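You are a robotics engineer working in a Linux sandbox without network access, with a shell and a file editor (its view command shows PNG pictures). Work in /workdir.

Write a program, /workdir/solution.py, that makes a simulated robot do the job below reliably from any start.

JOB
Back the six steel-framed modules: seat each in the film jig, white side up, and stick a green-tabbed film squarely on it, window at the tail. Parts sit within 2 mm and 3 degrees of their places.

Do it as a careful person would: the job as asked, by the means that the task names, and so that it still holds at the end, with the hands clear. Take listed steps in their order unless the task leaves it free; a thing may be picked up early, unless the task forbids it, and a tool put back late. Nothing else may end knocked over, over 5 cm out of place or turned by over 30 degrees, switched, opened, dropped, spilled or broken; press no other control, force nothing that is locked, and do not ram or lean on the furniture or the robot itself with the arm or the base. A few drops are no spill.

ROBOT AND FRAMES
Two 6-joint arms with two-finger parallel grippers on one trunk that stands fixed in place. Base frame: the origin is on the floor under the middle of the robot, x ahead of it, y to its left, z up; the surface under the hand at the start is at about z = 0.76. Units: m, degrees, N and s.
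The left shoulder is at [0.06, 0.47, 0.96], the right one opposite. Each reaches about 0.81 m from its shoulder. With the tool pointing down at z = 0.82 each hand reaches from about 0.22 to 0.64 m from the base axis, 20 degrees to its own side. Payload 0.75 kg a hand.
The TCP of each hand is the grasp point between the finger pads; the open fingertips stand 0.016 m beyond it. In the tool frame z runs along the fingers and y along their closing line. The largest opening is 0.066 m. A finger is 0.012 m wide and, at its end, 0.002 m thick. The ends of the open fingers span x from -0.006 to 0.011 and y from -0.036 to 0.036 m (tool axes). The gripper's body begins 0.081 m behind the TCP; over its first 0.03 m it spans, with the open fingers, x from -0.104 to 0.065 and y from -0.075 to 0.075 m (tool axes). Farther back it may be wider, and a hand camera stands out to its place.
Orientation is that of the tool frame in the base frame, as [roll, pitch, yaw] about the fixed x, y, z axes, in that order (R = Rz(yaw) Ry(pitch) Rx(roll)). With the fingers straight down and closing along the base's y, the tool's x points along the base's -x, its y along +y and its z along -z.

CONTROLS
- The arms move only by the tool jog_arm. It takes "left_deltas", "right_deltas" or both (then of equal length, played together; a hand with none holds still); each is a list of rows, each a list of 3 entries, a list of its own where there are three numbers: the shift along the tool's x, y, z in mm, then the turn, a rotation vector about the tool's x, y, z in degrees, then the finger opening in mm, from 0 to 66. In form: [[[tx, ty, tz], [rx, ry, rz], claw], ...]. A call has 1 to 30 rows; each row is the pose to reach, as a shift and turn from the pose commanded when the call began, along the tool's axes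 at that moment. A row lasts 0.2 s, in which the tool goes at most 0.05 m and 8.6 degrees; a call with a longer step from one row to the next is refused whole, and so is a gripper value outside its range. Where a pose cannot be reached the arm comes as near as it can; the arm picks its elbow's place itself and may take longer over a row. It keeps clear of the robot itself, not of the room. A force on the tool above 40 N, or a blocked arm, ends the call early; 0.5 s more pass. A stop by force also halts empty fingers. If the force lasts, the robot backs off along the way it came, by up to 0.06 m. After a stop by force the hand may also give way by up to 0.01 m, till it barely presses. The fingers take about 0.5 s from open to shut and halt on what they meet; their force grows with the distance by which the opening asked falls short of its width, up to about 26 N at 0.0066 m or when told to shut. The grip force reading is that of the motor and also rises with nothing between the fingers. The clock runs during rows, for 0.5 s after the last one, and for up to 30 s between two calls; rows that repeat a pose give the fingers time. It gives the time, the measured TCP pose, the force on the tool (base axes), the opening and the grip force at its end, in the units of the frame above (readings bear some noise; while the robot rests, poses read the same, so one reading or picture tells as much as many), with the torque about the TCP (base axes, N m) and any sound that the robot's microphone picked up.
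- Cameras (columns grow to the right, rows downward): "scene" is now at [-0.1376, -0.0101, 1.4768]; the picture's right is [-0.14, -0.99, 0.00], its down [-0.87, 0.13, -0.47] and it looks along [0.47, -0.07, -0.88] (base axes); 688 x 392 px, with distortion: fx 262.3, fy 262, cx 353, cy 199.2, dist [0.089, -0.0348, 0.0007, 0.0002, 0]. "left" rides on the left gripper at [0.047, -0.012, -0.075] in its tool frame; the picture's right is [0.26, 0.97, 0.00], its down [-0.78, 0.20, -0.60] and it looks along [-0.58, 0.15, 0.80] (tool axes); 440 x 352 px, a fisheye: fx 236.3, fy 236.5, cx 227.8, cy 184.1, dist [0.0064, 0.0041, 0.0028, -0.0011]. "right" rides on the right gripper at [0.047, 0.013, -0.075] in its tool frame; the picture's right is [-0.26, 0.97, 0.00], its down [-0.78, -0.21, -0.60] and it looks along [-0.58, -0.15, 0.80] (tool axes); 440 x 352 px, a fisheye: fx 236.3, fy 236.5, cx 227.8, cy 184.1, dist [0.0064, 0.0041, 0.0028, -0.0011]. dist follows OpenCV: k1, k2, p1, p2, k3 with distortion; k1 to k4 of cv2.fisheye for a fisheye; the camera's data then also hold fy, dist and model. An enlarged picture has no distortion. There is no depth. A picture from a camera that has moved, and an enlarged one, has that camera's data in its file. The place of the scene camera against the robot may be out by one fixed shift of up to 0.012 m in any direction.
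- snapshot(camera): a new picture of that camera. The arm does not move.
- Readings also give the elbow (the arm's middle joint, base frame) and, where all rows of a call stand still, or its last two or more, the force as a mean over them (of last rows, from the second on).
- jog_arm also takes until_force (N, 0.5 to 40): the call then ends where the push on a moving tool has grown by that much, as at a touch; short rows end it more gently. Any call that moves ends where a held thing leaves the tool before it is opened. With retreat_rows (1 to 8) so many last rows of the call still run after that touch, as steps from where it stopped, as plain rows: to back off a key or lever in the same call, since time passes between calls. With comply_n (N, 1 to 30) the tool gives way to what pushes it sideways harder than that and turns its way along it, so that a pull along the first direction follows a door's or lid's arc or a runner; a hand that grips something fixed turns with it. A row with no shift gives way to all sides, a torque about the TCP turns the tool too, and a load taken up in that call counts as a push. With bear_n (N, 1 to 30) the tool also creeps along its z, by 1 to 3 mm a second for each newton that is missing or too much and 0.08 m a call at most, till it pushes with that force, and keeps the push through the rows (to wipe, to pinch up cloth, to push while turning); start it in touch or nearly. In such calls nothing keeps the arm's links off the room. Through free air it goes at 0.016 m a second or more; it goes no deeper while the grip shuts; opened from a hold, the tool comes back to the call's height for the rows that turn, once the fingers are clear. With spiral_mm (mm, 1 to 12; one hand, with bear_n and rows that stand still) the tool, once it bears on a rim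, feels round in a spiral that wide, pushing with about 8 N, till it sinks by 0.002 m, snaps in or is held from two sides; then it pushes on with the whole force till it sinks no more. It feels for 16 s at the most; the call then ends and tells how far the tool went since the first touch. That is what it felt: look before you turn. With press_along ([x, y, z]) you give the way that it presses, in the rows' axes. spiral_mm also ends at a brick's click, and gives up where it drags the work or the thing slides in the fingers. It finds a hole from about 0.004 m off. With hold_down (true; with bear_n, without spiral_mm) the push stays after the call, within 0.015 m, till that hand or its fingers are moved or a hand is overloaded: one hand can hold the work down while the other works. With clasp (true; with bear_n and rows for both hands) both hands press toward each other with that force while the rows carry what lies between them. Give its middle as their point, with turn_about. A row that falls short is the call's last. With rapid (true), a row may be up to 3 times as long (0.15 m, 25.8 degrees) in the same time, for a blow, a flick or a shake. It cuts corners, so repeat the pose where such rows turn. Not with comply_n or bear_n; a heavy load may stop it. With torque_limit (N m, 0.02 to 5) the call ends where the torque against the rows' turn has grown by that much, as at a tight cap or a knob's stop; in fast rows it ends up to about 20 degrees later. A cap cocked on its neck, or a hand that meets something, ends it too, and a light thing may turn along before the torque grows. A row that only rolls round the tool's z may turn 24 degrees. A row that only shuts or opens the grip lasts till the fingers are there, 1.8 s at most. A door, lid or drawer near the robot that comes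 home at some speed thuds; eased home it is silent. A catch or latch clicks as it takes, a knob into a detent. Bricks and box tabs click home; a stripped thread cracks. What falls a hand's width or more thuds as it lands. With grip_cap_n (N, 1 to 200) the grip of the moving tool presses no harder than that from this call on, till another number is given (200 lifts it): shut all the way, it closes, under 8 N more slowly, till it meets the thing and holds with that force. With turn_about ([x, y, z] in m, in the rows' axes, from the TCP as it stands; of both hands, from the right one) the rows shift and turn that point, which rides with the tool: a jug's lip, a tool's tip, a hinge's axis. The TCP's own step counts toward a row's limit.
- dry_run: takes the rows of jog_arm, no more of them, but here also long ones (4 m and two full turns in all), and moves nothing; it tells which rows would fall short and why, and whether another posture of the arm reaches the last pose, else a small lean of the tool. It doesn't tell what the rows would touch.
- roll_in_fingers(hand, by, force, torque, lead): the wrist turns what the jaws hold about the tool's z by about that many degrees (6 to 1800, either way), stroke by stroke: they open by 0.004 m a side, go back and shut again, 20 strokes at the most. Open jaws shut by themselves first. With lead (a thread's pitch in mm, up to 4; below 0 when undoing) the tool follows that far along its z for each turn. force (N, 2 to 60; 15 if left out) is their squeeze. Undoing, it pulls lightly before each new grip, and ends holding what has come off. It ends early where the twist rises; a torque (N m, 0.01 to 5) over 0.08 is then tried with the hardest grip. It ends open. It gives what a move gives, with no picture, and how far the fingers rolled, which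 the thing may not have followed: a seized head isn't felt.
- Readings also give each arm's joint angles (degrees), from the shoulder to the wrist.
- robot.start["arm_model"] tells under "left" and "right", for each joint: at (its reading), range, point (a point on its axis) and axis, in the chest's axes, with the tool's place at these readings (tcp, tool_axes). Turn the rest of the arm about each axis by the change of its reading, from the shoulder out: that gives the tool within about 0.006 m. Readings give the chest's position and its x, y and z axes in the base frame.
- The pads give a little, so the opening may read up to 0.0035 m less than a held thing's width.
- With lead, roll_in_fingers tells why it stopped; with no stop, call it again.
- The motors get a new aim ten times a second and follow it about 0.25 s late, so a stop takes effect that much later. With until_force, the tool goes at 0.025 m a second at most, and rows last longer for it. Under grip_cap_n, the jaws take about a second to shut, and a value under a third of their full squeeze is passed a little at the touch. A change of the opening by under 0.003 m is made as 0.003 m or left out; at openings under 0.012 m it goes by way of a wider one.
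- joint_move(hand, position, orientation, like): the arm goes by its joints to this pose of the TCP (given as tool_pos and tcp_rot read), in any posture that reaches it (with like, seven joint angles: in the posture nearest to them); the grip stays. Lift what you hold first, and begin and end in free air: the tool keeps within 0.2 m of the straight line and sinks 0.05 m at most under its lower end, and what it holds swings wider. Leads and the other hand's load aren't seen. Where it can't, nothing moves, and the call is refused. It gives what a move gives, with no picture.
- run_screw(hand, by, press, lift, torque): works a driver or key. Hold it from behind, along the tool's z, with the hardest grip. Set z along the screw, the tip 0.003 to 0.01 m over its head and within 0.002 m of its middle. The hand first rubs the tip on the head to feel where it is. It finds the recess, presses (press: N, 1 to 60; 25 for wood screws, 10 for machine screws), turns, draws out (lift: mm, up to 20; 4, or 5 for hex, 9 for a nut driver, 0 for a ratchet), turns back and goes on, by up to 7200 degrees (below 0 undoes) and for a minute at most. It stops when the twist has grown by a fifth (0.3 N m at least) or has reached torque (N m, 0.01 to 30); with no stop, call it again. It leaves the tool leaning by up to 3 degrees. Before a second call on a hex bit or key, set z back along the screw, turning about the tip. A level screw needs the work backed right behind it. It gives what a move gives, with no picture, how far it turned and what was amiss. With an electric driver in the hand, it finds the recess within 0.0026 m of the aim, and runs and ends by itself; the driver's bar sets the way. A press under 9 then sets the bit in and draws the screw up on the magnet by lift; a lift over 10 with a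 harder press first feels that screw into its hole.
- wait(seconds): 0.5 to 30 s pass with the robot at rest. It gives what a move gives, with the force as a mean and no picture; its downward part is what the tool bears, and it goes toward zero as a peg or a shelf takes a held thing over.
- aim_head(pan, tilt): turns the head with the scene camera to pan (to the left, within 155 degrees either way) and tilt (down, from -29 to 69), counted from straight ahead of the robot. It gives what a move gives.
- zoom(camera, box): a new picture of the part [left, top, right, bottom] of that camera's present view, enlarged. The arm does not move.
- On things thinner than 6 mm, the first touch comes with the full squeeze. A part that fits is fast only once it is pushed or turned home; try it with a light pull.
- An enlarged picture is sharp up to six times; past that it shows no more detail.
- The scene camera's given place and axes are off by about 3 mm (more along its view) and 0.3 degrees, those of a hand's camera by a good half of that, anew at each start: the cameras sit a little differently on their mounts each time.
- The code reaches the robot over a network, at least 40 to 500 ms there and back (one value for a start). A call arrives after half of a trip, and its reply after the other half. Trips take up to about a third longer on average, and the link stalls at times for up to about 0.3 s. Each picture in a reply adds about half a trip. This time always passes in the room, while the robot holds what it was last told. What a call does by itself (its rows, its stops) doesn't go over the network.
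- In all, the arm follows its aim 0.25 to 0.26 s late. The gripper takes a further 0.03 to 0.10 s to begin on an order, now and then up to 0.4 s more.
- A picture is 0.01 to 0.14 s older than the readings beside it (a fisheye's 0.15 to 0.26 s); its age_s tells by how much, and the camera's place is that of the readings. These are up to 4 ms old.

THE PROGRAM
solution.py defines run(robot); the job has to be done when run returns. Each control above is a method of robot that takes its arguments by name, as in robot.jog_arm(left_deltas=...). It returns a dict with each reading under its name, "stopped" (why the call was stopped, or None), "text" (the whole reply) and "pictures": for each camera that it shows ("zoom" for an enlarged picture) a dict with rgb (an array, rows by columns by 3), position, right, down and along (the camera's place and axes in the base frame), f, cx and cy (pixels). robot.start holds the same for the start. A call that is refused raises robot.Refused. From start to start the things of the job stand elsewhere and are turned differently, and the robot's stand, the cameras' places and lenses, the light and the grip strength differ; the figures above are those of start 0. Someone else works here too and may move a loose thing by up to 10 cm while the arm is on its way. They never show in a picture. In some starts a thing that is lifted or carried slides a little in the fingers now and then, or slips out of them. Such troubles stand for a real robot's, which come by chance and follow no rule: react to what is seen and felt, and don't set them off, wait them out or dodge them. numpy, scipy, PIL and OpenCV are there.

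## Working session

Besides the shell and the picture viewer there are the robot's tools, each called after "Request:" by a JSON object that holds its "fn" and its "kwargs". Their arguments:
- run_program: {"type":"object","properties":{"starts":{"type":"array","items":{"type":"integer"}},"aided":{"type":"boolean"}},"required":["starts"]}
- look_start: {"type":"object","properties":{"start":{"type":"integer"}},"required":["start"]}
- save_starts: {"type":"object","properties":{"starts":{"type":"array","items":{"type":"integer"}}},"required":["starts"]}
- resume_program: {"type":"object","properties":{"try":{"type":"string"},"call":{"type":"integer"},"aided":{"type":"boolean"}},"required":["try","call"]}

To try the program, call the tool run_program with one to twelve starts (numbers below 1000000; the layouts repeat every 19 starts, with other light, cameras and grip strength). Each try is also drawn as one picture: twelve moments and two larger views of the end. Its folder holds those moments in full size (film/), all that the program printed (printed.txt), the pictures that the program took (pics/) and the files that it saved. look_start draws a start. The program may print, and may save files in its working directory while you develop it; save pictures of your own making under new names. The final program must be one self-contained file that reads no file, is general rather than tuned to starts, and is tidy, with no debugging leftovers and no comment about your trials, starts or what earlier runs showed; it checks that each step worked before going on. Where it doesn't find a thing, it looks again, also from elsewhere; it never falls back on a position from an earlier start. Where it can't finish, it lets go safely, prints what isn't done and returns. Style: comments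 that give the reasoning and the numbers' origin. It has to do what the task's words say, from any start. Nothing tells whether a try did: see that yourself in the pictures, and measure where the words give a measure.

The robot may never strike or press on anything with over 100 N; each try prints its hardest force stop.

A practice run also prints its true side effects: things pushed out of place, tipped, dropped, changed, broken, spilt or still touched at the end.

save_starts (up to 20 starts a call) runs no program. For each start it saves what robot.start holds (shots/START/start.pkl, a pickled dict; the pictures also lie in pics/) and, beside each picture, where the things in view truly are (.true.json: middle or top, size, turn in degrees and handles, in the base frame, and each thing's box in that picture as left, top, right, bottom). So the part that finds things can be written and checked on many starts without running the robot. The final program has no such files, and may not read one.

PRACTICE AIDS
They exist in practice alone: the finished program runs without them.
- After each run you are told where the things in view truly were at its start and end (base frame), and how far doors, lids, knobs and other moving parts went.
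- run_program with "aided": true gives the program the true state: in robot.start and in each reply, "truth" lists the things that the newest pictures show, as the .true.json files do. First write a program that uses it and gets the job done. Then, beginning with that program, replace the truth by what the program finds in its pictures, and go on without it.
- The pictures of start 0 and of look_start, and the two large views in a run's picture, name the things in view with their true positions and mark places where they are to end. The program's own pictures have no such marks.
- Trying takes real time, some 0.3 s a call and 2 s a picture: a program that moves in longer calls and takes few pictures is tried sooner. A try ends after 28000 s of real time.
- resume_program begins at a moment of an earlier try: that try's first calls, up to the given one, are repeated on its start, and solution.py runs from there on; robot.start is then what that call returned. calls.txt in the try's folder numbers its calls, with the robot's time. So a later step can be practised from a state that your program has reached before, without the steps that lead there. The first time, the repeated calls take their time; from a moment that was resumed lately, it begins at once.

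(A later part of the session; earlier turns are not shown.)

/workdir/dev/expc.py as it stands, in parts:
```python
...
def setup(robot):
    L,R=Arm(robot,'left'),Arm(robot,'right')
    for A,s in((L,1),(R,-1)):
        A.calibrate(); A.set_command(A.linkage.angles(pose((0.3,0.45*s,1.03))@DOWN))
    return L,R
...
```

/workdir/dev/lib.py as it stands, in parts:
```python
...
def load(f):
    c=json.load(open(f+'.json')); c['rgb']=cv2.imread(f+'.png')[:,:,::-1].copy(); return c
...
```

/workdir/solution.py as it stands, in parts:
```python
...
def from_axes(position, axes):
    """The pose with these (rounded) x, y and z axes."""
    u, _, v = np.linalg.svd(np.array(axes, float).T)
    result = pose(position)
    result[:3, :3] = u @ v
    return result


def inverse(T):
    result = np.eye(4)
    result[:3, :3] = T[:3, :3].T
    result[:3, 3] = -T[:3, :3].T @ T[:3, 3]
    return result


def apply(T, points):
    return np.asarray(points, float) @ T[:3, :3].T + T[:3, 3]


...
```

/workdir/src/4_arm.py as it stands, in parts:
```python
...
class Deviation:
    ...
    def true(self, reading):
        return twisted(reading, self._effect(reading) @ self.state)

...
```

View /workdir/start0/pics/000_scene.png

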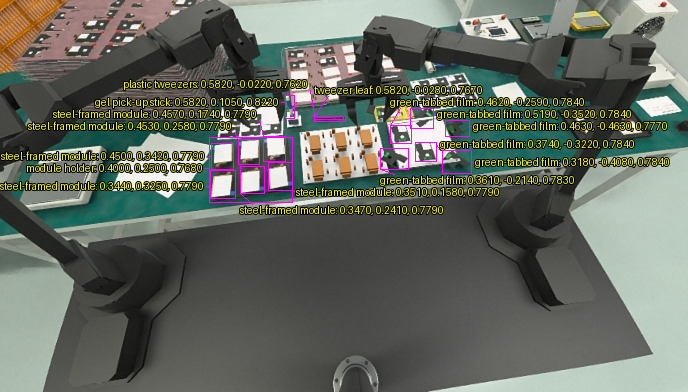

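```bash
cd /workdir && ls shots/0 shots/0/pics runs runs/014_start0 && python3 - <<'E'
import json,glob
for s in (0,12):
    d=json.load(open(glob.glob(f'shots/{s}/pics/*scene*.true.json')[0]))
    print(s)
    for t in (d if isinstance(d,list) else d.get('things',d)): print('  ',t)
E
```

```text
runs:
002_start1
003_start0
004_start0
005_start0
006_start0
007_start0
008_start0
009_start0
010_start0
011_start0
012_start0
013_start0
014_start0

runs/014_start0:
calls.txt
dev.pkl
film
film.png
o01_jig.jpg
o02_mod.jpg
o03_mod.jpg
o04_closed.jpg
o05_lifted.jpg
o06_hover.jpg
o07_down.jpg
o08_seated.jpg
o09_jig.jpg
o10_film.jpg
o11_film.jpg
o12_closed.jpg
o13_lifted.jpg
o14_hover.jpg
o15_down.jpg
o16_laid.jpg
o17_jig.jpg
pics
printed.txt
solution.py

shots/0:
pics
start.pkl

shots/0/pics:
000_left.json
000_left.png
000_left.true.json
000_right.json
000_right.png
000_right.true.json
000_scene.json
000_scene.png
000_scene.true.json
0
   {'name': 'steel-framed module', 'centre': [0.344, 0.325, 0.779], 'size': [0.094, 0.067, 0.003], 'yaw': -1.0, 'tilt': 0, 'foot_top_z': [0.777, 0.78], 'box': [210, 170, 235, 198]}
   {'name': 'green-tabbed film', 'centre': [0.361, -0.214, 0.783], 'size': [0.073, 0.054, 0.019], 'yaw': -136.0, 'tilt': 5, 'foot_top_z': [0.77, 0.796], 'box': [380, 148, 408, 169]}
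   {'name': 'steel-framed module', 'centre': [0.347, 0.241, 0.779], 'size': [0.094, 0.067, 0.003], 'yaw': 0.0, 'tilt': 0, 'foot_top_z': [0.777, 0.78], 'box': [240, 166, 264, 193]}
   {'name': 'green-tabbed film', 'centre': [0.374, -0.322, 0.784], 'size': [0.073, 0.054, 0.019], 'yaw': 0.0, 'tilt': 0, 'foot_top_z': [0.774, 0.793], 'box': [415, 142, 436, 161]}
   {'name': 'steel-framed module', 'centre': [0.351, 0.158, 0.779], 'size': [0.094, 0.067, 0.003], 'yaw': 5.0, 'tilt': 0, 'foot_top_z': [0.777, 0.78], 'box': [268, 162, 292, 190]}
   {'name': 'green-tabbed film', 'centre': [0.318, -0.408, 0.784], 'size': [0.073, 0.054, 0.019], 'yaw': -146.0, 'tilt': 0, 'foot_top_z': [0.775, 0.794], 'box': [442, 150, 471, 173]}
   {'name': 'steel-framed module', 'centre': [0.45, 0.342, 0.779], 'size': [0.094, 0.067, 0.003], 'yaw': -177.0, 'tilt': 0, 'foot_top_z': [0.777, 0.78], 'box': [211, 143, 233, 169]}
   {'name': 'green-tabbed film', 'centre': [0.462, -0.259, 0.784], 'size': [0.073, 0.054, 0.019], 'yaw': 0.0, 'tilt': 0, 'foot_top_z': [0.774, 0.793], 'box': [390, 125, 411, 143]}
   {'name': 'steel-framed module', 'centre': [0.453, 0.258, 0.779], 'size': [0.094, 0.067, 0.003], 'yaw': 179.0, 'tilt': 0, 'foot_top_z': [0.777, 0.78], 'box': [238, 139, 259, 164]}
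   {'name': 'green-tabbed film', 'centre': [0.519, -0.352, 0.784], 'size': [0.073, 0.054, 0.019], 'yaw': 118.0, 'tilt': 1, 'foot_top_z': [0.775, 0.794], 'box': [410, 108, 433, 128]}
   {'name': 'steel-framed module', 'centre': [0.457, 0.174, 0.779], 'size': [0.094, 0.067, 0.003], 'yaw': -178.0, 'tilt': 0, 'foot_top_z': [0.777, 0.78], 'box': [263, 136, 285, 161]}
   {'name': 'green-tabbed film', 'centre': [0.463, -0.463, 0.777], 'size': [0.073, 0.054, 0.019], 'yaw': -65.0, 'tilt': 10, 'foot_top_z': [0.76, 0.794], 'box': [445, 120, 469, 136]}
   {'name': 'module holder', 'centre': [0.4, 0.25, 0.768], 'size': [0.244, 0.208, 0.017], 'yaw': -88.0, 'tilt': 0, 'foot_top_z': [0.76, 0.777], 'box': [209, 137, 292, 202]}
   {'name': 'gel pick-up stick', 'centre': [0.582, 0.105, 0.822], 'size': [0.012, 0.012, 0.108], 'yaw': 90.0, 'tilt': 0, 'foot_top_z': [0.768, 0.876], 'box': [285, 95, 294, 118]}
   {'name': 'tweezer leaf', 'centre': [0.582, -0.028, 0.767], 'moves': 'turns', 'axis': [1.0, 0.0, 0.0], 'pivot': [0.582, -0.076, 0.763], 'now': 5.0, 'shut_open': [5.0, 0.0], 'box': [314, 116, 343, 119]}
   {'name': 'plastic tweezers', 'centre': [0.582, -0.022, 0.762], 'size': [0.115, 0.011, 0.004], 'yaw': 90.0, 'tilt': 0, 'foot_top_z': [0.76, 0.764], 'box': [314, 116, 345, 121]}
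12
   {'name': 'steel-framed module', 'centre': [0.49, 0.387, 0.779], 'size': [0.094, 0.067, 0.003], 'yaw': -4.0, 'tilt': 0, 'foot_top_z': [0.777, 0.78], 'box': [218, 207, 243, 229]}
   {'name': 'green-tabbed film', 'centre': [0.481, -0.174, 0.783], 'size': [0.073, 0.054, 0.019], 'yaw': 116.0, 'tilt': 1, 'foot_top_z': [0.774, 0.793], 'box': [383, 207, 406, 225]}
   {'name': 'steel-framed module', 'centre': [0.49, 0.303, 0.779], 'size': [0.094, 0.067, 0.003], 'yaw': -3.0, 'tilt': 0, 'foot_top_z': [0.777, 0.78], 'box': [244, 207, 267, 228]}
   {'name': 'green-tabbed film', 'centre': [0.524, -0.272, 0.784], 'size': [0.073, 0.054, 0.019], 'yaw': 0.0, 'tilt': 0, 'foot_top_z': [0.774, 0.793], 'box': [411, 199, 430, 214]}
   {'name': 'steel-framed module', 'centre': [0.489, 0.22, 0.779], 'size': [0.094, 0.067, 0.003], 'yaw': 2.0, 'tilt': 0, 'foot_top_z': [0.777, 0.78], 'box': [271, 206, 292, 228]}
   {'name': 'green-tabbed film', 'centre': [0.476, -0.368, 0.784], 'size': [0.073, 0.054, 0.019], 'yaw': 103.0, 'tilt': 0, 'foot_top_z': [0.774, 0.794], 'box': [438, 208, 464, 224]}
   {'name': 'steel-framed module', 'centre': [0.597, 0.398, 0.779], 'size': [0.094, 0.067, 0.003], 'yaw': -180.0, 'tilt': 0, 'foot_top_z': [0.777, 0.78], 'box': [230, 186, 247, 205]}
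   {'name': 'green-tabbed film', 'centre': [0.612, -0.209, 0.784], 'size': [0.073, 0.054, 0.019], 'yaw': 0.0, 'tilt': 0, 'foot_top_z': [0.774, 0.793]}
   {'name': 'steel-framed module', 'centre': [0.596, 0.315, 0.779], 'size': [0.094, 0.067, 0.003], 'yaw': 176.0, 'tilt': 0, 'foot_top_z': [0.777, 0.78], 'box': [254, 185, 270, 204]}
   {'name': 'green-tabbed film', 'centre': [0.612, -0.272, 0.784], 'size': [0.073, 0.054, 0.019], 'yaw': 0.0, 'tilt': 0, 'foot_top_z': [0.774, 0.793], 'box': [408, 183, 424, 196]}
   {'name': 'steel-framed module', 'centre': [0.595, 0.231, 0.779], 'size': [0.094, 0.067, 0.003], 'yaw': 179.0, 'tilt': 0, 'foot_top_z': [0.777, 0.78], 'box': [277, 185, 292, 204]}
   {'name': 'green-tabbed film', 'centre': [0.604, -0.404, 0.777], 'size': [0.073, 0.054, 0.019], 'yaw': 165.0, 'tilt': 13, 'foot_top_z': [0.76, 0.794], 'box': [442, 181, 457, 199]}
   {'name': 'module holder', 'centre': [0.543, 0.309, 0.768], 'size': [0.244, 0.208, 0.017], 'yaw': -90.0, 'tilt': 0, 'foot_top_z': [0.76, 0.777], 'box': [217, 188, 296, 233]}
```

```bash
cd /workdir && python3 - <<'E'
import pickle,json,glob,numpy as np
s=pickle.load(open('shots/0/start.pkl','rb'))
for k,p in s['pictures'].items(): print(k,{a:(b if a!='rgb' else b.shape) for a,b in p.items()})
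print([k for k in s])
for i in range(19):
    s=pickle.load(open(f'shots/{i}/start.pkl','rb'))
    d=json.load(open(f'shots/{i}/pics/000_scene.true.json')); d=d if isinstance(d,list) else d['things']
    print(i,s['pictures']['scene']['position'],s['head pan, tilt'],[(t['name'][:5],t['centre']) for t in d if t['name'][:3] in('gel','pla','mod')])
E
ls runs/014_start0/pics | head -50; cat runs/014_start0/pics/$(ls runs/014_start0/pics | grep json | sed -n 5p)
```

```text
scene {'position': array([-0.1376, -0.0101,  1.4768]), 'right': array([-0.1445, -0.9895,  0.    ]), 'down': array([-0.8728,  0.1275, -0.4711]), 'along': array([ 0.4661, -0.0681, -0.8821]), 'f': 262.3, 'cx': 353.0, 'cy': 199.2, 'fy': 262.0, 'dist': array([ 0.089 , -0.0348,  0.0007,  0.0002,  0.    ]), 'model': 'radial', 'age_s': 0.022, 'rgb': (392, 688, 3)}
right {'position': array([ 0.283 , -0.1103,  1.0755]), 'right': array([ 0.2518,  0.9676, -0.0151]), 'down': array([ 0.7821, -0.1943,  0.5922]), 'along': array([ 0.5701, -0.161 , -0.8056]), 'f': 236.3, 'cx': 227.8, 'cy': 184.1, 'fy': 236.5, 'dist': array([ 0.0064,  0.0041,  0.0028, -0.0011]), 'model': 'fisheye', 'age_s': 0.203, 'rgb': (352, 440, 3)}
left {'position': array([0.2817, 0.1167, 1.1101]), 'right': array([-0.2553,  0.9668,  0.0142]), 'down': array([0.7814, 0.1977, 0.5919]), 'along': array([ 0.5694,  0.1622, -0.806 ]), 'f': 236.3, 'cx': 227.8, 'cy': 184.1, 'fy': 236.5, 'dist': array([ 0.0064,  0.0041,  0.0028, -0.0011]), 'model': 'fisheye', 'age_s': 0.236, 'rgb': (352, 440, 3)}
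['stopped', 'text', 'time_s', 'left_tool_pos', 'left_tcp_rot', 'left_force', 'left_wrist_torque', 'left_gripper_width', 'left_grip_force', 'left_joint angles', 'left_elbow', 'right_tool_pos', 'right_tcp_rot', 'right_force', 'right_wrist_torque', 'right_gripper_width', 'right_grip_force', 'right_joint angles', 'right_elbow', 'chest position', 'chest axes', 'head pan, tilt', 'pictures', 'arm_model']
0 [-0.1376 -0.0101  1.4768] [-8.3, 61.9] [('modul', [0.4, 0.25, 0.768]), ('gel p', [0.582, 0.105, 0.822]), ('plast', [0.582, -0.022, 0.762])]
1 [-0.133  -0.0044  1.4806] [-3.4, 58.9] [('plast', [0.582, -0.072, 0.762]), ('modul', [0.399, 0.199, 0.768]), ('gel p', [0.582, 0.055, 0.822])]
2 [-0.1322  0.0024  1.4813] [1.8, 58.3] [('modul', [0.564, 0.252, 0.768]), ('plast', [0.732, -0.022, 0.762])]
3 [-0.1285  0.0059  1.4854] [4.3, 55.2] [('plast', [0.532, 0.078, 0.762]), ('gel p', [0.532, 0.205, 0.822]), ('modul', [0.351, 0.339, 0.768])]
4 [-0.1156 -0.0043  1.5034] [-2.8, 43.2] [('modul', [0.454, 0.284, 0.768]), ('gel p', [0.632, 0.155, 0.822])]
5 [-0.1241 -0.0208  1.494 ] [-14.0, 49.3] [('modul', [0.451, 0.246, 0.768]), ('gel p', [0.632, 0.105, 0.822])]
6 [-1.2470e-01  7.0000e-04  1.4897e+00] [0.4, 52.2] [('modul', [0.462, 0.245, 0.768]), ('gel p', [0.632, 0.105, 0.822])]
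7 [-0.1188  0.0297  1.5064] [18.6, 41.3] [('modul', [0.498, 0.383, 0.768]), ('gel p', [0.682, 0.255, 0.822])]
8 [-0.1321 -0.0099  1.482 ] [-7.5, 57.8] [('modul', [0.412, 0.337, 0.768]), ('gel p', [0.582, 0.205, 0.822])]
9 [-0.1268 -0.0176  1.4895] [-12.4, 52.4] [('modul', [0.45, 0.247, 0.768]), ('gel p', [0.632, 0.105, 0.822])]
10 [-0.1381  0.0035  1.4759] [2.9, 62.7] [('plast', [0.632, 0.028, 0.762]), ('modul', [0.458, 0.287, 0.768])]
11 [-0.1218 -0.0061  1.4939] [-4.1, 49.4] [('modul', [0.468, 0.392, 0.768]), ('plast', [0.632, 0.128, 0.762]), ('gel p', [0.632, 0.255, 0.822])]
12 [-0.1188 -0.0026  1.4981] [-1.7, 46.6] [('modul', [0.543, 0.309, 0.768])]
13 [-0.121   0.0152  1.4966] [10.1, 47.6] [('modul', [0.466, 0.403, 0.768]), ('gel p', [0.632, 0.255, 0.822])]
14 [-0.1393  0.0072  1.4751] [6.0, 63.3] [('modul', [0.346, 0.28, 0.768]), ('gel p', [0.532, 0.155, 0.822])]
15 [-0.1231 -0.0025  1.4919] [-1.8, 50.7] [('modul', [0.456, 0.29, 0.768]), ('gel p', [0.632, 0.155, 0.822])]
16 [-0.1272 -0.0079  1.4872] [-5.7, 54.0] [('modul', [0.46, 0.186, 0.768]), ('gel p', [0.632, 0.055, 0.822])]
17 [-0.116  -0.0098  1.5035] [-6.1, 43.1] [('plast', [0.582, 0.028, 0.762]), ('modul', [0.412, 0.293, 0.768]), ('gel p', [0.582, 0.155, 0.822])]
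18 [-0.1388 -0.0066  1.4754] [-5.5, 63.1] [('modul', [0.408, 0.345, 0.768]), ('gel p', [0.582, 0.205, 0.822])]
000_left.json
000_left.png
000_right.json
000_right.png
000_scene.json
000_scene.png
001_zoom.json
001_zoom.png
003_zoom.json
003_zoom.png
008_zoom.json
008_zoom.png
011_zoom.json
011_zoom.png
013_zoom.json
013_zoom.png
020_zoom.json
020_zoom.png
023_zoom.json
023_zoom.png
030_zoom.json
030_zoom.png
038_zoom.json
038_zoom.png
041_zoom.json
041_zoom.png
049_zoom.json
049_zoom.png
052_zoom.json
052_zoom.png
058_zoom.json
058_zoom.png
065_zoom.json
065_zoom.png
067_zoom.json
067_zoom.png
075_zoom.json
075_zoom.png
081_zoom.json
081_zoom.png
084_zoom.json
084_zoom.png
090_zoom.json
090_zoom.png
097_zoom.json
097_zoom.png
101_zoom.json
101_zoom.png
104_zoom.json
104_zoom.png
{"position": [0.283, -0.1102, 1.0756], "right": [0.2519, 0.9676, -0.0151], "down": [0.7821, -0.1944, 0.592], "along": [0.5699, -0.161, -0.8057], "f": 315.3, "cx": 237.6, "cy": 331.6, "age_s": 0.225}
```

```bash
cd /workdir && cat > dev/exp7.py <<'E'
def run(robot):
    L,R=setup(robot)
    r=robot.aim_head(pan=0,tilt=50); p=r['pictures']['scene']
    cam=from_axes(p['position'],[p[a] for a in('right','down','along')])
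    c=[t['centre'] for t in r['truth'] if t['name'].startswith('gel')][0]
    j=np.array([c[0]-0.172,c[1]-0.155,0.78])
    l=apply(inverse(cam),j); u,v=p['f']*l[:2]/l[2]+(p['cx'],p['cy'])
    out=dict(scene=p,truth=r['truth'],jig=j,tiles=[])
    out['wide']=robot.zoom(camera='scene',box=[130,125,576,290])['pictures']['zoom']
    for dv in(-60,0):
        for du in (-200,-100,0,100):
            b=[u+du-7,v+dv-2,u+du+107,v+dv+62]
            out['tiles'].append((b,robot.zoom(camera='scene',box=[int(x) for x in b])['pictures']['zoom']))
    def plain(x):
        if isinstance(x,(list,tuple)): return [plain(y) for y in x]
        if hasattr(x,'keys'): return {k:plain(x[k]) for k in x.keys()}
        return x
    pickle.dump(plain(out),open('survey.pkl','wb'))
E
cat src/[1-4]_*.py dev/devhead.py dev/expc.py dev/exp7.py > solution.py
```

```text
(no output)
```

Request:
{"fn": "run_program", "kwargs": {"starts": [0,1,2,3,4,5,6,7,8,9], "aided": true}}

```text
start 0: the program crashed; ended at 6 s after 5 calls; force stops 0; side effects: none; picture: runs/015_start0/film.png
truly, at the start (base frame, m): steel-framed module middle [0.344, 0.325, 0.779], turned -1.0 degrees; green-tabbed film middle [0.361, -0.214, 0.783], turned -136.0 degrees; steel-framed module middle [0.347, 0.241, 0.779], turned 0.0 degrees; green-tabbed film middle [0.374, -0.322, 0.784], turned 0.0 degrees; steel-framed module middle [0.351, 0.158, 0.779], turned 5.0 degrees; green-tabbed film middle [0.318, -0.408, 0.784], turned -146.0 degrees; steel-framed module middle [0.45, 0.342, 0.779], turned -177.0 degrees; green-tabbed film middle [0.462, -0.259, 0.784], turned 0.0 degrees; steel-framed module middle [0.453, 0.258, 0.779], turned 179.0 degrees; green-tabbed film middle [0.519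, -0.352, 0.784], turned 118.0 degrees; steel-framed module middle [0.457, 0.174, 0.779], turned -178.0 degrees; green-tabbed film middle [0.463, -0.463, 0.777], turned -65.0 degrees; module holder middle [0.4, 0.25, 0.768], turned -88.0 degrees; gel pick-up stick middle [0.582, 0.105, 0.822], turned 90.0 degrees; tweezer leaf middle [0.582, -0.028, 0.767], turned to 5.0 degrees (shut 5.0, open 0.0); plastic tweezers middle [0.582, -0.022, 0.762], turned 90.0 degrees
truly, at the end (base frame, m): steel-framed module middle [0.344, 0.325, 0.779], turned -1.0 degrees; green-tabbed film middle [0.361, -0.214, 0.783], turned -136.0 degrees; steel-framed module middle [0.347, 0.241, 0.779], turned 0.0 degrees; green-tabbed film middle [0.374, -0.322, 0.784], turned 0.0 degrees; steel-framed module middle [0.351, 0.158, 0.779], turned 5.0 degrees; green-tabbed film middle [0.318, -0.408, 0.784], turned -146.0 degrees; steel-framed module middle [0.45, 0.342, 0.779], turned -177.0 degrees; green-tabbed film middle [0.462, -0.259, 0.784], turned 0.0 degrees; steel-framed module middle [0.453, 0.258, 0.779], turned 179.0 degrees; green-tabbed film middle [0.519, -0.352, 0.784], turned 118.0 degrees; steel-framed module middle [0.457, 0.174, 0.779], turned -178.0 degrees; green-tabbed film middle [0.463, -0.463, 0.777], turned -65.0 degrees; spent liner middle [0.45, 0.541, 0.761], its own corners [[0.526, 0.424, 0.762], [0.542, 0.645, 0.763], [0.374, 0.657, 0.76], [0.358, 0.436, 0.765]], 100% lying open; spent liner middle [0.459, 0.529, 0.761], its own corners [[0.458, 0.389, 0.763], [0.594, 0.565, 0.762], [0.461, 0.667, 0.77], [0.325, 0.492, 0.76]], 100% lying open; spent liner middle [0.475, 0.515, 0.76], its own corners [[0.514, 0.381, 0.76], [0.593, 0.588, 0.761], [0.436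, 0.649, 0.761], [0.357, 0.441, 0.76]], 100% lying open; module holder middle [0.4, 0.25, 0.768], turned -88.0 degrees
truly, parts that move: tweezer leaf turns from 5 (shut) to 0 (open) degrees: 5 at the start, 5 to 5 on the way, 5 at the end
Traceback (most recent call last):
  File "solution.py", line 738, in run
    r=robot.aim_head(pan=0,tilt=50); p=r['pictures']['scene']
                                       ~~~~~~~~~~~~~^^^^^^^^^
KeyError: 'scene'

start 1: the program crashed; ended at 5 s after 5 calls; force stops 0; side effects: none; picture: runs/015_start1/film.png
truly, at the start (base frame, m): steel-framed module middle [0.346, 0.277, 0.779], turned -4.0 degrees; green-tabbed film middle [0.362, -0.287, 0.784], turned -106.0 degrees; steel-framed module middle [0.346, 0.193, 0.779], turned -2.0 degrees; green-tabbed film middle [0.374, -0.372, 0.784], turned 0.0 degrees; steel-framed module middle [0.346, 0.11, 0.779], turned 2.0 degrees; green-tabbed film middle [0.315, -0.488, 0.783], turned 10.0 degrees; steel-framed module middle [0.453, 0.289, 0.779], turned -180.0 degrees; green-tabbed film middle [0.462, -0.309, 0.784], turned 0.0 degrees; steel-framed module middle [0.452, 0.205, 0.779], turned 176.0 degrees; green-tabbed film middle [0.462, -0.372, 0.784], turned 0.0 degrees; steel-framed module middle [0.452, 0.121, 0.779], turned 179.0 degrees; green-tabbed film middle [0.462, -0.435, 0.784], turned 0.0 degrees; tweezer leaf middle [0.582, -0.078, 0.767], turned to 5.0 degrees (shut 5.0, open 0.0); plastic tweezers middle [0.582, -0.072, 0.762], turned 90.0 degrees; module holder middle [0.399, 0.199, 0.768], turned -90.0 degrees; gel pick-up stick middle [0.582, 0.055, 0.822], turned 90.0 degrees
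truly, at the end (base frame, m): steel-framed module middle [0.346, 0.277, 0.779], turned -4.0 degrees; green-tabbed film middle [0.362, -0.287, 0.784], turned -106.0 degrees; steel-framed module middle [0.346, 0.193, 0.779], turned -2.0 degrees; green-tabbed film middle [0.374, -0.372, 0.784], turned 0.0 degrees; steel-framed module middle [0.346, 0.11, 0.779], turned 2.0 degrees; green-tabbed film middle [0.315, -0.488, 0.783], turned 10.0 degrees; steel-framed module middle [0.453, 0.289, 0.779], turned -180.0 degrees; green-tabbed film middle [0.462, -0.309, 0.784], turned 0.0 degrees; steel-framed module middle [0.452, 0.205, 0.779], turned 176.0 degrees; green-tabbed film middle [0.462, -0.372, 0.784], turned 0.0 degrees; steel-framed module middle [0.452, 0.121, 0.779], turned 179.0 degrees; green-tabbed film middle [0.462, -0.435, 0.784], turned 0.0 degrees; spent liner middle [0.45, 0.491, 0.761], its own corners [[0.526, 0.374, 0.762], [0.542, 0.595, 0.763], [0.374, 0.607, 0.76], [0.358, 0.386, 0.765]], 100% lying open; spent liner middle [0.459, 0.479, 0.761], its own corners [[0.458, 0.339, 0.763], [0.594, 0.515, 0.762], [0.461, 0.617, 0.77], [0.325, 0.442, 0.76]], 100% lying open; spent liner middle [0.475, 0.465, 0.76], its own corners [[0.514, 0.331, 0.76], [0.593, 0.538, 0.761], [0.436, 0.599, 0.761], [0.357, 0.391, 0.76]], 100% lying open; module holder middle [0.399, 0.199, 0.768], turned -90.0 degrees
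truly, parts that move: tweezer leaf turns from 5 (shut) to 0 (open) degrees: 5 at the start, 5 to 5 on the way, 5 at the end
Traceback (most recent call last):
  File "solution.py", line 738, in run
    r=robot.aim_head(pan=0,tilt=50); p=r['pictures']['scene']
                                       ~~~~~~~~~~~~~^^^^^^^^^
KeyError: 'scene'

start 2: the program crashed; ended at 6 s after 5 calls; force stops 0; side effects: none; picture: runs/015_start2/film.png
truly, at the start (base frame, m): steel-framed module middle [0.512, 0.331, 0.779], turned -5.0 degrees; green-tabbed film middle [0.524, -0.259, 0.784], turned 0.0 degrees; steel-framed module middle [0.51, 0.247, 0.779], turned -4.0 degrees; green-tabbed film middle [0.524, -0.322, 0.784], turned 0.0 degrees; steel-framed module middle [0.508, 0.164, 0.779], turned 1.0 degrees; green-tabbed film middle [0.509, -0.47, 0.769], turned -46.0 degrees; steel-framed module middle [0.619, 0.341, 0.779], turned 179.0 degrees; green-tabbed film middle [0.612, -0.259, 0.784], turned 0.0 degrees; steel-framed module middle [0.617, 0.257, 0.779], turned 175.0 degrees; green-tabbed film middle [0.612, -0.322, 0.784], turned 0.0 degrees; steel-framed module middle [0.615, 0.173, 0.779], turned 178.0 degrees; green-tabbed film middle [0.611, -0.44, 0.779], turned -91.0 degrees; module holder middle [0.564, 0.252, 0.768], turned -92.0 degrees; tweezer leaf middle [0.732, -0.028, 0.767], turned to 5.0 degrees (shut 5.0, open 0.0); plastic tweezers middle [0.732, -0.022, 0.762], turned 90.0 degrees
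truly, at the end (base frame, m): steel-framed module middle [0.512, 0.331, 0.779], turned -5.0 degrees; green-tabbed film middle [0.524, -0.259, 0.784], turned 0.0 degrees; steel-framed module middle [0.51, 0.247, 0.779], turned -4.0 degrees; green-tabbed film middle [0.524, -0.322, 0.784], turned 0.0 degrees; steel-framed module middle [0.508, 0.164, 0.779], turned 1.0 degrees; green-tabbed film middle [0.509, -0.47, 0.769], turned -46.0 degrees; steel-framed module middle [0.619, 0.341, 0.779], turned 179.0 degrees; green-tabbed film middle [0.612, -0.259, 0.784], turned 0.0 degrees; steel-framed module middle [0.617, 0.257, 0.779], turned 175.0 degrees; green-tabbed film middle [0.612, -0.322, 0.784], turned 0.0 degrees; steel-framed module middle [0.615, 0.173, 0.779], turned 178.0 degrees; green-tabbed film middle [0.611, -0.44, 0.779], turned -91.0 degrees; spent liner middle [0.6, 0.541, 0.761], its own corners [[0.676, 0.424, 0.762], [0.692, 0.646, 0.763], [0.524, 0.658, 0.76], [0.508, 0.436, 0.765]], 100% lying open; spent liner middle [0.609, 0.529, 0.761], its own corners [[0.608, 0.39, 0.763], [0.744, 0.565, 0.762], [0.61, 0.667, 0.77], [0.475, 0.492, 0.76]], 100% lying open; module holder middle [0.564, 0.252, 0.768], turned -92.0 degrees; spent liner middle [0.625, 0.515, 0.76], its own corners [[0.663, 0.382, 0.76], [0.743, 0.589, 0.761], [0.586, 0.649, 0.761], [0.507, 0.442, 0.76]], 100% lying open
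truly, parts that move: tweezer leaf turns from 5 (shut) to 0 (open) degrees: 5 at the start, 5 to 5 on the way, 5 at the end
Traceback (most recent call last):
  File "solution.py", line 738, in run
    r=robot.aim_head(pan=0,tilt=50); p=r['pictures']['scene']
                                       ~~~~~~~~~~~~~^^^^^^^^^
KeyError: 'scene'

start 3: the program crashed; ended at 5 s after 5 calls; force stops 0; side effects: none; picture: runs/015_start3/film.png
truly, at the start (base frame, m): steel-framed module middle [0.295, 0.415, 0.779], turned -2.0 degrees; green-tabbed film middle [0.274, -0.124, 0.783], turned -169.0 degrees; steel-framed module middle [0.297, 0.331, 0.779], turned 0.0 degrees; green-tabbed film middle [0.287, -0.258, 0.784], turned -12.0 degrees; steel-framed module middle [0.3, 0.248, 0.779], turned 4.0 degrees; green-tabbed film middle [0.277, -0.345, 0.783], turned 175.0 degrees; steel-framed module middle [0.401, 0.43, 0.779], turned -178.0 degrees; green-tabbed film middle [0.412, -0.159, 0.784], turned 0.0 degrees; steel-framed module middle [0.404, 0.347, 0.779], turned 178.0 degrees; green-tabbed film middle [0.412, -0.222, 0.784], turned 0.0 degrees; steel-framed module middle [0.406, 0.263, 0.779], turned -179.0 degrees; green-tabbed film middle [0.4, -0.33, 0.782], turned 5.0 degrees; tweezer leaf middle [0.532, 0.072, 0.767], turned to 5.0 degrees (shut 5.0, open 0.0); plastic tweezers middle [0.532, 0.078, 0.762], turned 90.0 degrees; gel pick-up stick middle [0.532, 0.205, 0.822], turned 90.0 degrees; module holder middle [0.351, 0.339, 0.768], turned -88.0 degrees
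truly, at the end (base frame, m): steel-framed module middle [0.295, 0.415, 0.779], turned -2.0 degrees; green-tabbed film middle [0.274, -0.124, 0.783], turned -169.0 degrees; steel-framed module middle [0.297, 0.331, 0.779], turned 0.0 degrees; green-tabbed film middle [0.287, -0.258, 0.784], turned -12.0 degrees; steel-framed module middle [0.3, 0.248, 0.779], turned 4.0 degrees; green-tabbed film middle [0.277, -0.345, 0.783], turned 175.0 degrees; steel-framed module middle [0.401, 0.43, 0.779], turned -178.0 degrees; green-tabbed film middle [0.412, -0.159, 0.784], turned 0.0 degrees; steel-framed module middle [0.404, 0.347, 0.779], turned 178.0 degrees; green-tabbed film middle [0.412, -0.222, 0.784], turned 0.0 degrees; steel-framed module middle [0.406, 0.263, 0.779], turned -179.0 degrees; green-tabbed film middle [0.4, -0.33, 0.782], turned 5.0 degrees; module holder middle [0.351, 0.339, 0.768], turned -88.0 degrees; spent liner middle [0.425, 0.615, 0.76], its own corners [[0.463, 0.481, 0.76], [0.543, 0.689, 0.761], [0.386, 0.749, 0.761], [0.307, 0.542, 0.76]], 100% lying open; spent liner middle [0.409, 0.629, 0.761], its own corners [[0.408, 0.49, 0.763], [0.544, 0.665, 0.762], [0.41, 0.767, 0.77], [0.275, 0.592, 0.76]], 100% lying open; fresh backing film middle [0.516, 0.429, 0.761], turned 88.0 degrees
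truly, parts that move: tweezer leaf turns from 5 (shut) to 0 (open) degrees: 5 at the start, 5 to 5 on the way, 5 at the end
Traceback (most recent call last):
  File "solution.py", line 738, in run
    r=robot.aim_head(pan=0,tilt=50); p=r['pictures']['scene']
                                       ~~~~~~~~~~~~~^^^^^^^^^
KeyError: 'scene'

start 4: the program crashed; ended at 6 s after 5 calls; force stops 0; side effects: none; picture: runs/015_start4/film.png
truly, at the start (base frame, m): steel-framed module middle [0.404, 0.363, 0.779], turned -6.0 degrees; green-tabbed film middle [0.389, -0.163, 0.784], turned 95.0 degrees; steel-framed module middle [0.4, 0.28, 0.779], turned -5.0 degrees; green-tabbed film middle [0.424, -0.272, 0.784], turned 0.0 degrees; steel-framed module middle [0.397, 0.197, 0.779], turned 0.0 degrees; green-tabbed film middle [0.368, -0.392, 0.783], turned -26.0 degrees; steel-framed module middle [0.511, 0.371, 0.779], turned 178.0 degrees; green-tabbed film middle [0.512, -0.209, 0.784], turned 0.0 degrees; steel-framed module middle [0.507, 0.288, 0.779], turned 174.0 degrees; green-tabbed film middle [0.512, -0.272, 0.784], turned 0.0 degrees; steel-framed module middle [0.503, 0.204, 0.779], turned 177.0 degrees; green-tabbed film middle [0.49, -0.378, 0.783], turned 27.0 degrees; module holder middle [0.454, 0.284, 0.768], turned -93.0 degrees; gel pick-up stick middle [0.632, 0.155, 0.822], turned 90.0 degrees; fresh backing film middle [0.611, 0.235, 0.761], turned 88.0 degrees; picker stand middle [0.632, 0.155, 0.777], turned 90.0 degrees
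truly, at the end (base frame, m): steel-framed module middle [0.404, 0.363, 0.779], turned -6.0 degrees; green-tabbed film middle [0.389, -0.163, 0.784], turned 95.0 degrees; steel-framed module middle [0.4, 0.28, 0.779], turned -5.0 degrees; green-tabbed film middle [0.424, -0.272, 0.784], turned 0.0 degrees; steel-framed module middle [0.397, 0.197, 0.779], turned 0.0 degrees; green-tabbed film middle [0.368, -0.392, 0.783], turned -26.0 degrees; steel-framed module middle [0.511, 0.371, 0.779], turned 178.0 degrees; green-tabbed film middle [0.512, -0.209, 0.784], turned 0.0 degrees; steel-framed module middle [0.507, 0.288, 0.779], turned 174.0 degrees; green-tabbed film middle [0.512, -0.272, 0.784], turned 0.0 degrees; steel-framed module middle [0.503, 0.204, 0.779], turned 177.0 degrees; green-tabbed film middle [0.49, -0.378, 0.783], turned 27.0 degrees; module holder middle [0.454, 0.284, 0.768], turned -93.0 degrees; spent liner middle [0.5, 0.591, 0.761], its own corners [[0.576, 0.474, 0.762], [0.592, 0.695, 0.763], [0.424, 0.707, 0.76], [0.408, 0.486, 0.765]], 100% lying open; spent liner middle [0.509, 0.579, 0.761], its own corners [[0.508, 0.439, 0.763], [0.644, 0.615, 0.762], [0.511, 0.717, 0.77], [0.375, 0.542, 0.76]], 100% lying open; spent liner middle [0.525, 0.565, 0.76], its own corners [[0.564, 0.431, 0.76], [0.643, 0.638, 0.761], [0.486, 0.699, 0.761], [0.407, 0.491, 0.76]], 100% lying open
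Traceback (most recent call last):
  File "solution.py", line 738, in run
    r=robot.aim_head(pan=0,tilt=50); p=r['pictures']['scene']
                                       ~~~~~~~~~~~~~^^^^^^^^^
KeyError: 'scene'

start 5: the program crashed; ended at 5 s after 5 calls; force stops 0; side effects: none; picture: runs/015_start5/film.png
truly, at the start (base frame, m): steel-framed module middle [0.392, 0.32, 0.779], turned 0.0 degrees; green-tabbed film middle [0.424, -0.259, 0.784], turned 0.0 degrees; steel-framed module middle [0.398, 0.236, 0.779], turned 2.0 degrees; green-tabbed film middle [0.424, -0.322, 0.784], turned 0.0 degrees; steel-framed module middle [0.404, 0.153, 0.779], turned 6.0 degrees; green-tabbed film middle [0.424, -0.385, 0.784], turned 0.0 degrees; steel-framed module middle [0.498, 0.339, 0.779], turned -176.0 degrees; green-tabbed film middle [0.572, -0.197, 0.783], turned 132.0 degrees; steel-framed module middle [0.503, 0.256, 0.779], turned -180.0 degrees; green-tabbed film middle [0.512, -0.322, 0.784], turned 0.0 degrees; steel-framed module middle [0.508, 0.172, 0.779], turned -177.0 degrees; green-tabbed film middle [0.512, -0.385, 0.784], turned 0.0 degrees; module holder middle [0.451, 0.246, 0.768], turned -86.0 degrees; gel pick-up stick middle [0.632, 0.105, 0.822], turned 90.0 degrees; fresh backing film middle [0.611, 0.185, 0.761], turned 88.0 degrees; picker stand middle [0.632, 0.105, 0.777], turned 90.0 degrees
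truly, at the end (base frame, m): steel-framed module middle [0.392, 0.32, 0.779], turned 0.0 degrees; green-tabbed film middle [0.424, -0.259, 0.784], turned 0.0 degrees; steel-framed module middle [0.398, 0.236, 0.779], turned 2.0 degrees; green-tabbed film middle [0.424, -0.322, 0.784], turned 0.0 degrees; steel-framed module middle [0.404, 0.153, 0.779], turned 6.0 degrees; green-tabbed film middle [0.424, -0.385, 0.784], turned 0.0 degrees; steel-framed module middle [0.498, 0.339, 0.779], turned -176.0 degrees; green-tabbed film middle [0.572, -0.197, 0.783], turned 132.0 degrees; steel-framed module middle [0.503, 0.256, 0.779], turned -180.0 degrees; green-tabbed film middle [0.512, -0.322, 0.784], turned 0.0 degrees; steel-framed module middle [0.508, 0.172, 0.779], turned -177.0 degrees; green-tabbed film middle [0.512, -0.385, 0.784], turned 0.0 degrees; spent liner middle [0.5, 0.541, 0.761], its own corners [[0.576, 0.424, 0.762], [0.592, 0.645, 0.763], [0.424, 0.657, 0.76], [0.408, 0.436, 0.765]], 100% lying open; spent liner middle [0.509, 0.529, 0.761], its own corners [[0.508, 0.389, 0.763], [0.644, 0.565, 0.762], [0.511, 0.667, 0.77], [0.375, 0.492, 0.76]], 100% lying open; spent liner middle [0.525, 0.515, 0.76], its own corners [[0.564, 0.381, 0.76], [0.643, 0.588, 0.761], [0.486, 0.649, 0.761], [0.407, 0.441, 0.76]], 100% lying open; module holder middle [0.451, 0.246, 0.768], turned -86.0 degrees
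Traceback (most recent call last):
  File "solution.py", line 738, in run
    r=robot.aim_head(pan=0,tilt=50); p=r['pictures']['scene']
                                       ~~~~~~~~~~~~~^^^^^^^^^
KeyError: 'scene'

start 6: the program crashed; ended at 6 s after 5 calls; force stops 0; side effects: none; picture: runs/015_start6/film.png
truly, at the start (base frame, m): steel-framed module middle [0.411, 0.323, 0.779], turned -5.0 degrees; green-tabbed film middle [0.424, -0.259, 0.784], turned 0.0 degrees; steel-framed module middle [0.408, 0.24, 0.779], turned -4.0 degrees; green-tabbed film middle [0.424, -0.322, 0.784], turned 0.0 degrees; steel-framed module middle [0.407, 0.156, 0.779], turned 1.0 degrees; green-tabbed film middle [0.386, -0.45, 0.783], turned 88.0 degrees; steel-framed module middle [0.517, 0.333, 0.779], turned 179.0 degrees; green-tabbed film middle [0.512, -0.259, 0.784], turned 0.0 degrees; steel-framed module middle [0.515, 0.25, 0.779], turned 175.0 degrees; green-tabbed film middle [0.512, -0.322, 0.784], turned 0.0 degrees; steel-framed module middle [0.513, 0.165, 0.779], turned 178.0 degrees; green-tabbed film middle [0.575, -0.442, 0.783], turned -37.0 degrees; module holder middle [0.462, 0.245, 0.768], turned -92.0 degrees; gel pick-up stick middle [0.632, 0.105, 0.822], turned 90.0 degrees; fresh backing film middle [0.611, 0.185, 0.761], turned 88.0 degrees; picker stand middle [0.632, 0.105, 0.777], turned 90.0 degrees
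truly, at the end (base frame, m): steel-framed module middle [0.411, 0.323, 0.779], turned -5.0 degrees; green-tabbed film middle [0.424, -0.259, 0.784], turned 0.0 degrees; steel-framed module middle [0.408, 0.24, 0.779], turned -4.0 degrees; green-tabbed film middle [0.424, -0.322, 0.784], turned 0.0 degrees; steel-framed module middle [0.407, 0.156, 0.779], turned 1.0 degrees; green-tabbed film middle [0.386, -0.45, 0.783], turned 88.0 degrees; steel-framed module middle [0.517, 0.333, 0.779], turned 179.0 degrees; green-tabbed film middle [0.512, -0.259, 0.784], turned 0.0 degrees; steel-framed module middle [0.515, 0.25, 0.779], turned 175.0 degrees; green-tabbed film middle [0.512, -0.322, 0.784], turned 0.0 degrees; steel-framed module middle [0.513, 0.165, 0.779], turned 178.0 degrees; green-tabbed film middle [0.575, -0.442, 0.783], turned -37.0 degrees; spent liner middle [0.5, 0.541, 0.761], its own corners [[0.576, 0.424, 0.762], [0.592, 0.645, 0.763], [0.424, 0.657, 0.76], [0.408, 0.436, 0.765]], 100% lying open; spent liner middle [0.509, 0.529, 0.761], its own corners [[0.508, 0.389, 0.763], [0.644, 0.565, 0.762], [0.511, 0.667, 0.77], [0.375, 0.492, 0.76]], 100% lying open; spent liner middle [0.525, 0.515, 0.76], its own corners [[0.564, 0.381, 0.76], [0.643, 0.588, 0.761], [0.486, 0.649, 0.761], [0.407, 0.441, 0.76]], 100% lying open; module holder middle [0.462, 0.245, 0.768], turned -92.0 degrees
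Traceback (most recent call last):
  File "solution.py", line 738, in run
    r=robot.aim_head(pan=0,tilt=50); p=r['pictures']['scene']
                                       ~~~~~~~~~~~~~^^^^^^^^^
KeyError: 'scene'

start 7: the program crashed; ended at 6 s after 5 calls; force stops 0; side effects: none; picture: runs/015_start7/film.png
truly, at the start (base frame, m): steel-framed module middle [0.447, 0.462, 0.779], turned -5.0 degrees; green-tabbed film middle [0.431, -0.052, 0.783], turned 9.0 degrees; steel-framed module middle [0.445, 0.379, 0.779], turned -4.0 degrees; green-tabbed film middle [0.474, -0.172, 0.784], turned 0.0 degrees; steel-framed module middle [0.443, 0.295, 0.779], turned 1.0 degrees; green-tabbed film middle [0.469, -0.264, 0.784], turned 92.0 degrees; steel-framed module middle [0.554, 0.471, 0.779], turned 179.0 degrees; green-tabbed film middle [0.62, -0.053, 0.783], turned 48.0 degrees; steel-framed module middle [0.552, 0.388, 0.779], turned 175.0 degrees; green-tabbed film middle [0.562, -0.172, 0.784], turned 0.0 degrees; steel-framed module middle [0.549, 0.304, 0.779], turned 178.0 degrees; green-tabbed film middle [0.562, -0.235, 0.784], turned 0.0 degrees; module holder middle [0.498, 0.383, 0.768], turned -92.0 degrees; gel pick-up stick middle [0.682, 0.255, 0.822], turned 90.0 degrees; tweezer leaf middle [0.682, 0.122, 0.767], turned to 5.0 degrees (shut 5.0, open 0.0)
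truly, at the end (base frame, m): steel-framed module middle [0.447, 0.462, 0.779], turned -5.0 degrees; green-tabbed film middle [0.431, -0.052, 0.783], turned 9.0 degrees; steel-framed module middle [0.445, 0.379, 0.779], turned -4.0 degrees; green-tabbed film middle [0.474, -0.172, 0.784], turned 0.0 degrees; steel-framed module middle [0.443, 0.295, 0.779], turned 1.0 degrees; green-tabbed film middle [0.469, -0.264, 0.784], turned 92.0 degrees; steel-framed module middle [0.554, 0.471, 0.779], turned 179.0 degrees; green-tabbed film middle [0.62, -0.053, 0.783], turned 48.0 degrees; steel-framed module middle [0.552, 0.388, 0.779], turned 175.0 degrees; green-tabbed film middle [0.562, -0.172, 0.784], turned 0.0 degrees; steel-framed module middle [0.549, 0.304, 0.779], turned 178.0 degrees; green-tabbed film middle [0.562, -0.235, 0.784], turned 0.0 degrees; module holder middle [0.498, 0.383, 0.768], turned -92.0 degrees; spent liner middle [0.559, 0.679, 0.761], its own corners [[0.558, 0.54, 0.763], [0.694, 0.715, 0.762], [0.56, 0.817, 0.77], [0.425, 0.642, 0.76]], 100% lying open; spent liner middle [0.55, 0.691, 0.761], its own corners [[0.626, 0.574, 0.762], [0.642, 0.795, 0.763], [0.474, 0.808, 0.76], [0.458, 0.586, 0.765]], 100% lying open; spent liner middle [0.575, 0.665, 0.76], its own corners [[0.613, 0.532, 0.76], [0.693, 0.739, 0.761], [0.536, 0.799, 0.761], [0.457, 0.592, 0.76]], 100% lying open
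truly, parts that move: tweezer leaf turns from 5 (shut) to 0 (open) degrees: 5 at the start, 5 to 5 on the way, 5 at the end
Traceback (most recent call last):
  File "solution.py", line 738, in run
    r=robot.aim_head(pan=0,tilt=50); p=r['pictures']['scene']
                                       ~~~~~~~~~~~~~^^^^^^^^^
KeyError: 'scene'

start 8: the program crashed; ended at 5 s after 5 calls; force stops 0; side effects: none; picture: runs/015_start8/film.png
truly, at the start (base frame, m): steel-framed module middle [0.36, 0.415, 0.779], turned -5.0 degrees; green-tabbed film middle [0.358, -0.13, 0.784], turned -76.0 degrees; steel-framed module middle [0.358, 0.331, 0.779], turned -3.0 degrees; green-tabbed film middle [0.374, -0.222, 0.784], turned 0.0 degrees; steel-framed module middle [0.357, 0.248, 0.779], turned 1.0 degrees; green-tabbed film middle [0.363, -0.34, 0.783], turned 116.0 degrees; steel-framed module middle [0.467, 0.425, 0.779], turned 179.0 degrees; green-tabbed film middle [0.48, -0.116, 0.784], turned 15.0 degrees; steel-framed module middle [0.465, 0.342, 0.779], turned 176.0 degrees; green-tabbed film middle [0.492, -0.236, 0.784], turned 0.0 degrees; steel-framed module middle [0.463, 0.258, 0.779], turned 178.0 degrees; green-tabbed film middle [0.511, -0.326, 0.783], turned -163.0 degrees; module holder middle [0.412, 0.337, 0.768], turned -91.0 degrees; gel pick-up stick middle [0.582, 0.205, 0.822], turned 90.0 degrees; fresh backing film middle [0.561, 0.285, 0.761], turned 88.0 degrees; picker stand middle [0.582, 0.205, 0.777], turned 90.0 degrees
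truly, at the end (base frame, m): steel-framed module middle [0.36, 0.415, 0.779], turned -5.0 degrees; green-tabbed film middle [0.358, -0.13, 0.784], turned -76.0 degrees; steel-framed module middle [0.358, 0.331, 0.779], turned -3.0 degrees; green-tabbed film middle [0.374, -0.222, 0.784], turned 0.0 degrees; steel-framed module middle [0.357, 0.248, 0.779], turned 1.0 degrees; green-tabbed film middle [0.363, -0.34, 0.783], turned 116.0 degrees; steel-framed module middle [0.467, 0.425, 0.779], turned 179.0 degrees; green-tabbed film middle [0.48, -0.116, 0.784], turned 15.0 degrees; steel-framed module middle [0.465, 0.342, 0.779], turned 176.0 degrees; green-tabbed film middle [0.492, -0.236, 0.784], turned 0.0 degrees; steel-framed module middle [0.463, 0.258, 0.779], turned 178.0 degrees; green-tabbed film middle [0.511, -0.326, 0.783], turned -163.0 degrees; module holder middle [0.412, 0.337, 0.768], turned -91.0 degrees; spent liner middle [0.459, 0.629, 0.761], its own corners [[0.458, 0.489, 0.763], [0.594, 0.665, 0.762], [0.461, 0.767, 0.77], [0.325, 0.592, 0.76]], 100% lying open; spent liner middle [0.475, 0.615, 0.76], its own corners [[0.514, 0.481, 0.76], [0.593, 0.688, 0.761], [0.436, 0.749, 0.761], [0.357, 0.541, 0.76]], 100% lying open; spent liner middle [0.45, 0.641, 0.761], its own corners [[0.526, 0.524, 0.762], [0.542, 0.745, 0.763], [0.374, 0.757, 0.76], [0.358, 0.536, 0.765]], 100% lying open
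truly, parts that move: tweezer leaf turns from 5 (shut) to 0 (open) degrees: 5 at the start, 5 to 5 on the way, 5 at the end
Traceback (most recent call last):
  File "solution.py", line 738, in run
    r=robot.aim_head(pan=0,tilt=50); p=r['pictures']['scene']
                                       ~~~~~~~~~~~~~^^^^^^^^^
KeyError: 'scene'

start 9: the program crashed; ended at 6 s after 5 calls; force stops 0; side effects: none; picture: runs/015_start9/film.png
truly, at the start (base frame, m): steel-framed module middle [0.4, 0.326, 0.779], turned -5.0 degrees; green-tabbed film middle [0.408, -0.205, 0.784], turned -172.0 degrees; steel-framed module middle [0.397, 0.242, 0.779], turned -4.0 degrees; green-tabbed film middle [0.367, -0.306, 0.783], turned 171.0 degrees; steel-framed module middle [0.394, 0.159, 0.779], turned 0.0 degrees; green-tabbed film middle [0.366, -0.401, 0.783], turned -154.0 degrees; steel-framed module middle [0.506, 0.335, 0.779], turned 179.0 degrees; green-tabbed film middle [0.512, -0.259, 0.784], turned 0.0 degrees; steel-framed module middle [0.504, 0.252, 0.779], turned 175.0 degrees; green-tabbed film middle [0.512, -0.322, 0.784], turned 0.0 degrees; steel-framed module middle [0.501, 0.168, 0.779], turned 177.0 degrees; green-tabbed film middle [0.521, -0.421, 0.784], turned 94.0 degrees; module holder middle [0.45, 0.247, 0.768], turned -92.0 degrees; gel pick-up stick middle [0.632, 0.105, 0.822], turned 90.0 degrees; fresh backing film middle [0.611, 0.185, 0.761], turned 88.0 degrees; fresh backing film middle [0.614, 0.257, 0.761], turned 88.0 degrees
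truly, at the end (base frame, m): steel-framed module middle [0.4, 0.326, 0.779], turned -5.0 degrees; green-tabbed film middle [0.408, -0.205, 0.784], turned -172.0 degrees; steel-framed module middle [0.397, 0.242, 0.779], turned -4.0 degrees; green-tabbed film middle [0.367, -0.306, 0.783], turned 171.0 degrees; steel-framed module middle [0.394, 0.159, 0.779], turned 0.0 degrees; green-tabbed film middle [0.366, -0.401, 0.783], turned -154.0 degrees; steel-framed module middle [0.506, 0.335, 0.779], turned 179.0 degrees; green-tabbed film middle [0.512, -0.259, 0.784], turned 0.0 degrees; steel-framed module middle [0.504, 0.252, 0.779], turned 175.0 degrees; green-tabbed film middle [0.512, -0.322, 0.784], turned 0.0 degrees; steel-framed module middle [0.501, 0.168, 0.779], turned 177.0 degrees; green-tabbed film middle [0.521, -0.421, 0.784], turned 94.0 degrees; spent liner middle [0.5, 0.541, 0.761], its own corners [[0.576, 0.424, 0.762], [0.592, 0.645, 0.763], [0.424, 0.658, 0.76], [0.408, 0.436, 0.765]], 100% lying open; spent liner middle [0.509, 0.529, 0.761], its own corners [[0.508, 0.39, 0.763], [0.644, 0.565, 0.762], [0.51, 0.667, 0.77], [0.375, 0.492, 0.76]], 100% lying open; spent liner middle [0.525, 0.515, 0.76], its own corners [[0.563, 0.381, 0.76], [0.643, 0.589, 0.761], [0.486, 0.649, 0.761], [0.407, 0.442, 0.76]], 100% lying open; module holder middle [0.45, 0.247, 0.768], turned -92.0 degrees
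Traceback (most recent call last):
  File "solution.py", line 738, in run
    r=robot.aim_head(pan=0,tilt=50); p=r['pictures']['scene']
                                       ~~~~~~~~~~~~~^^^^^^^^^
KeyError: 'scene'
```

```bash
cd /workdir && sed -i "s/r=robot.aim_head(pan=0,tilt=50); p=/robot.aim_head(pan=0,tilt=50); r=robot.snapshot(camera='scene'); p=/" dev/exp7.py && cat src/[1-4]_*.py dev/devhead.py dev/expc.py dev/exp7.py > solution.py; rm -rf runs/015*
```

```text
(no output)
```

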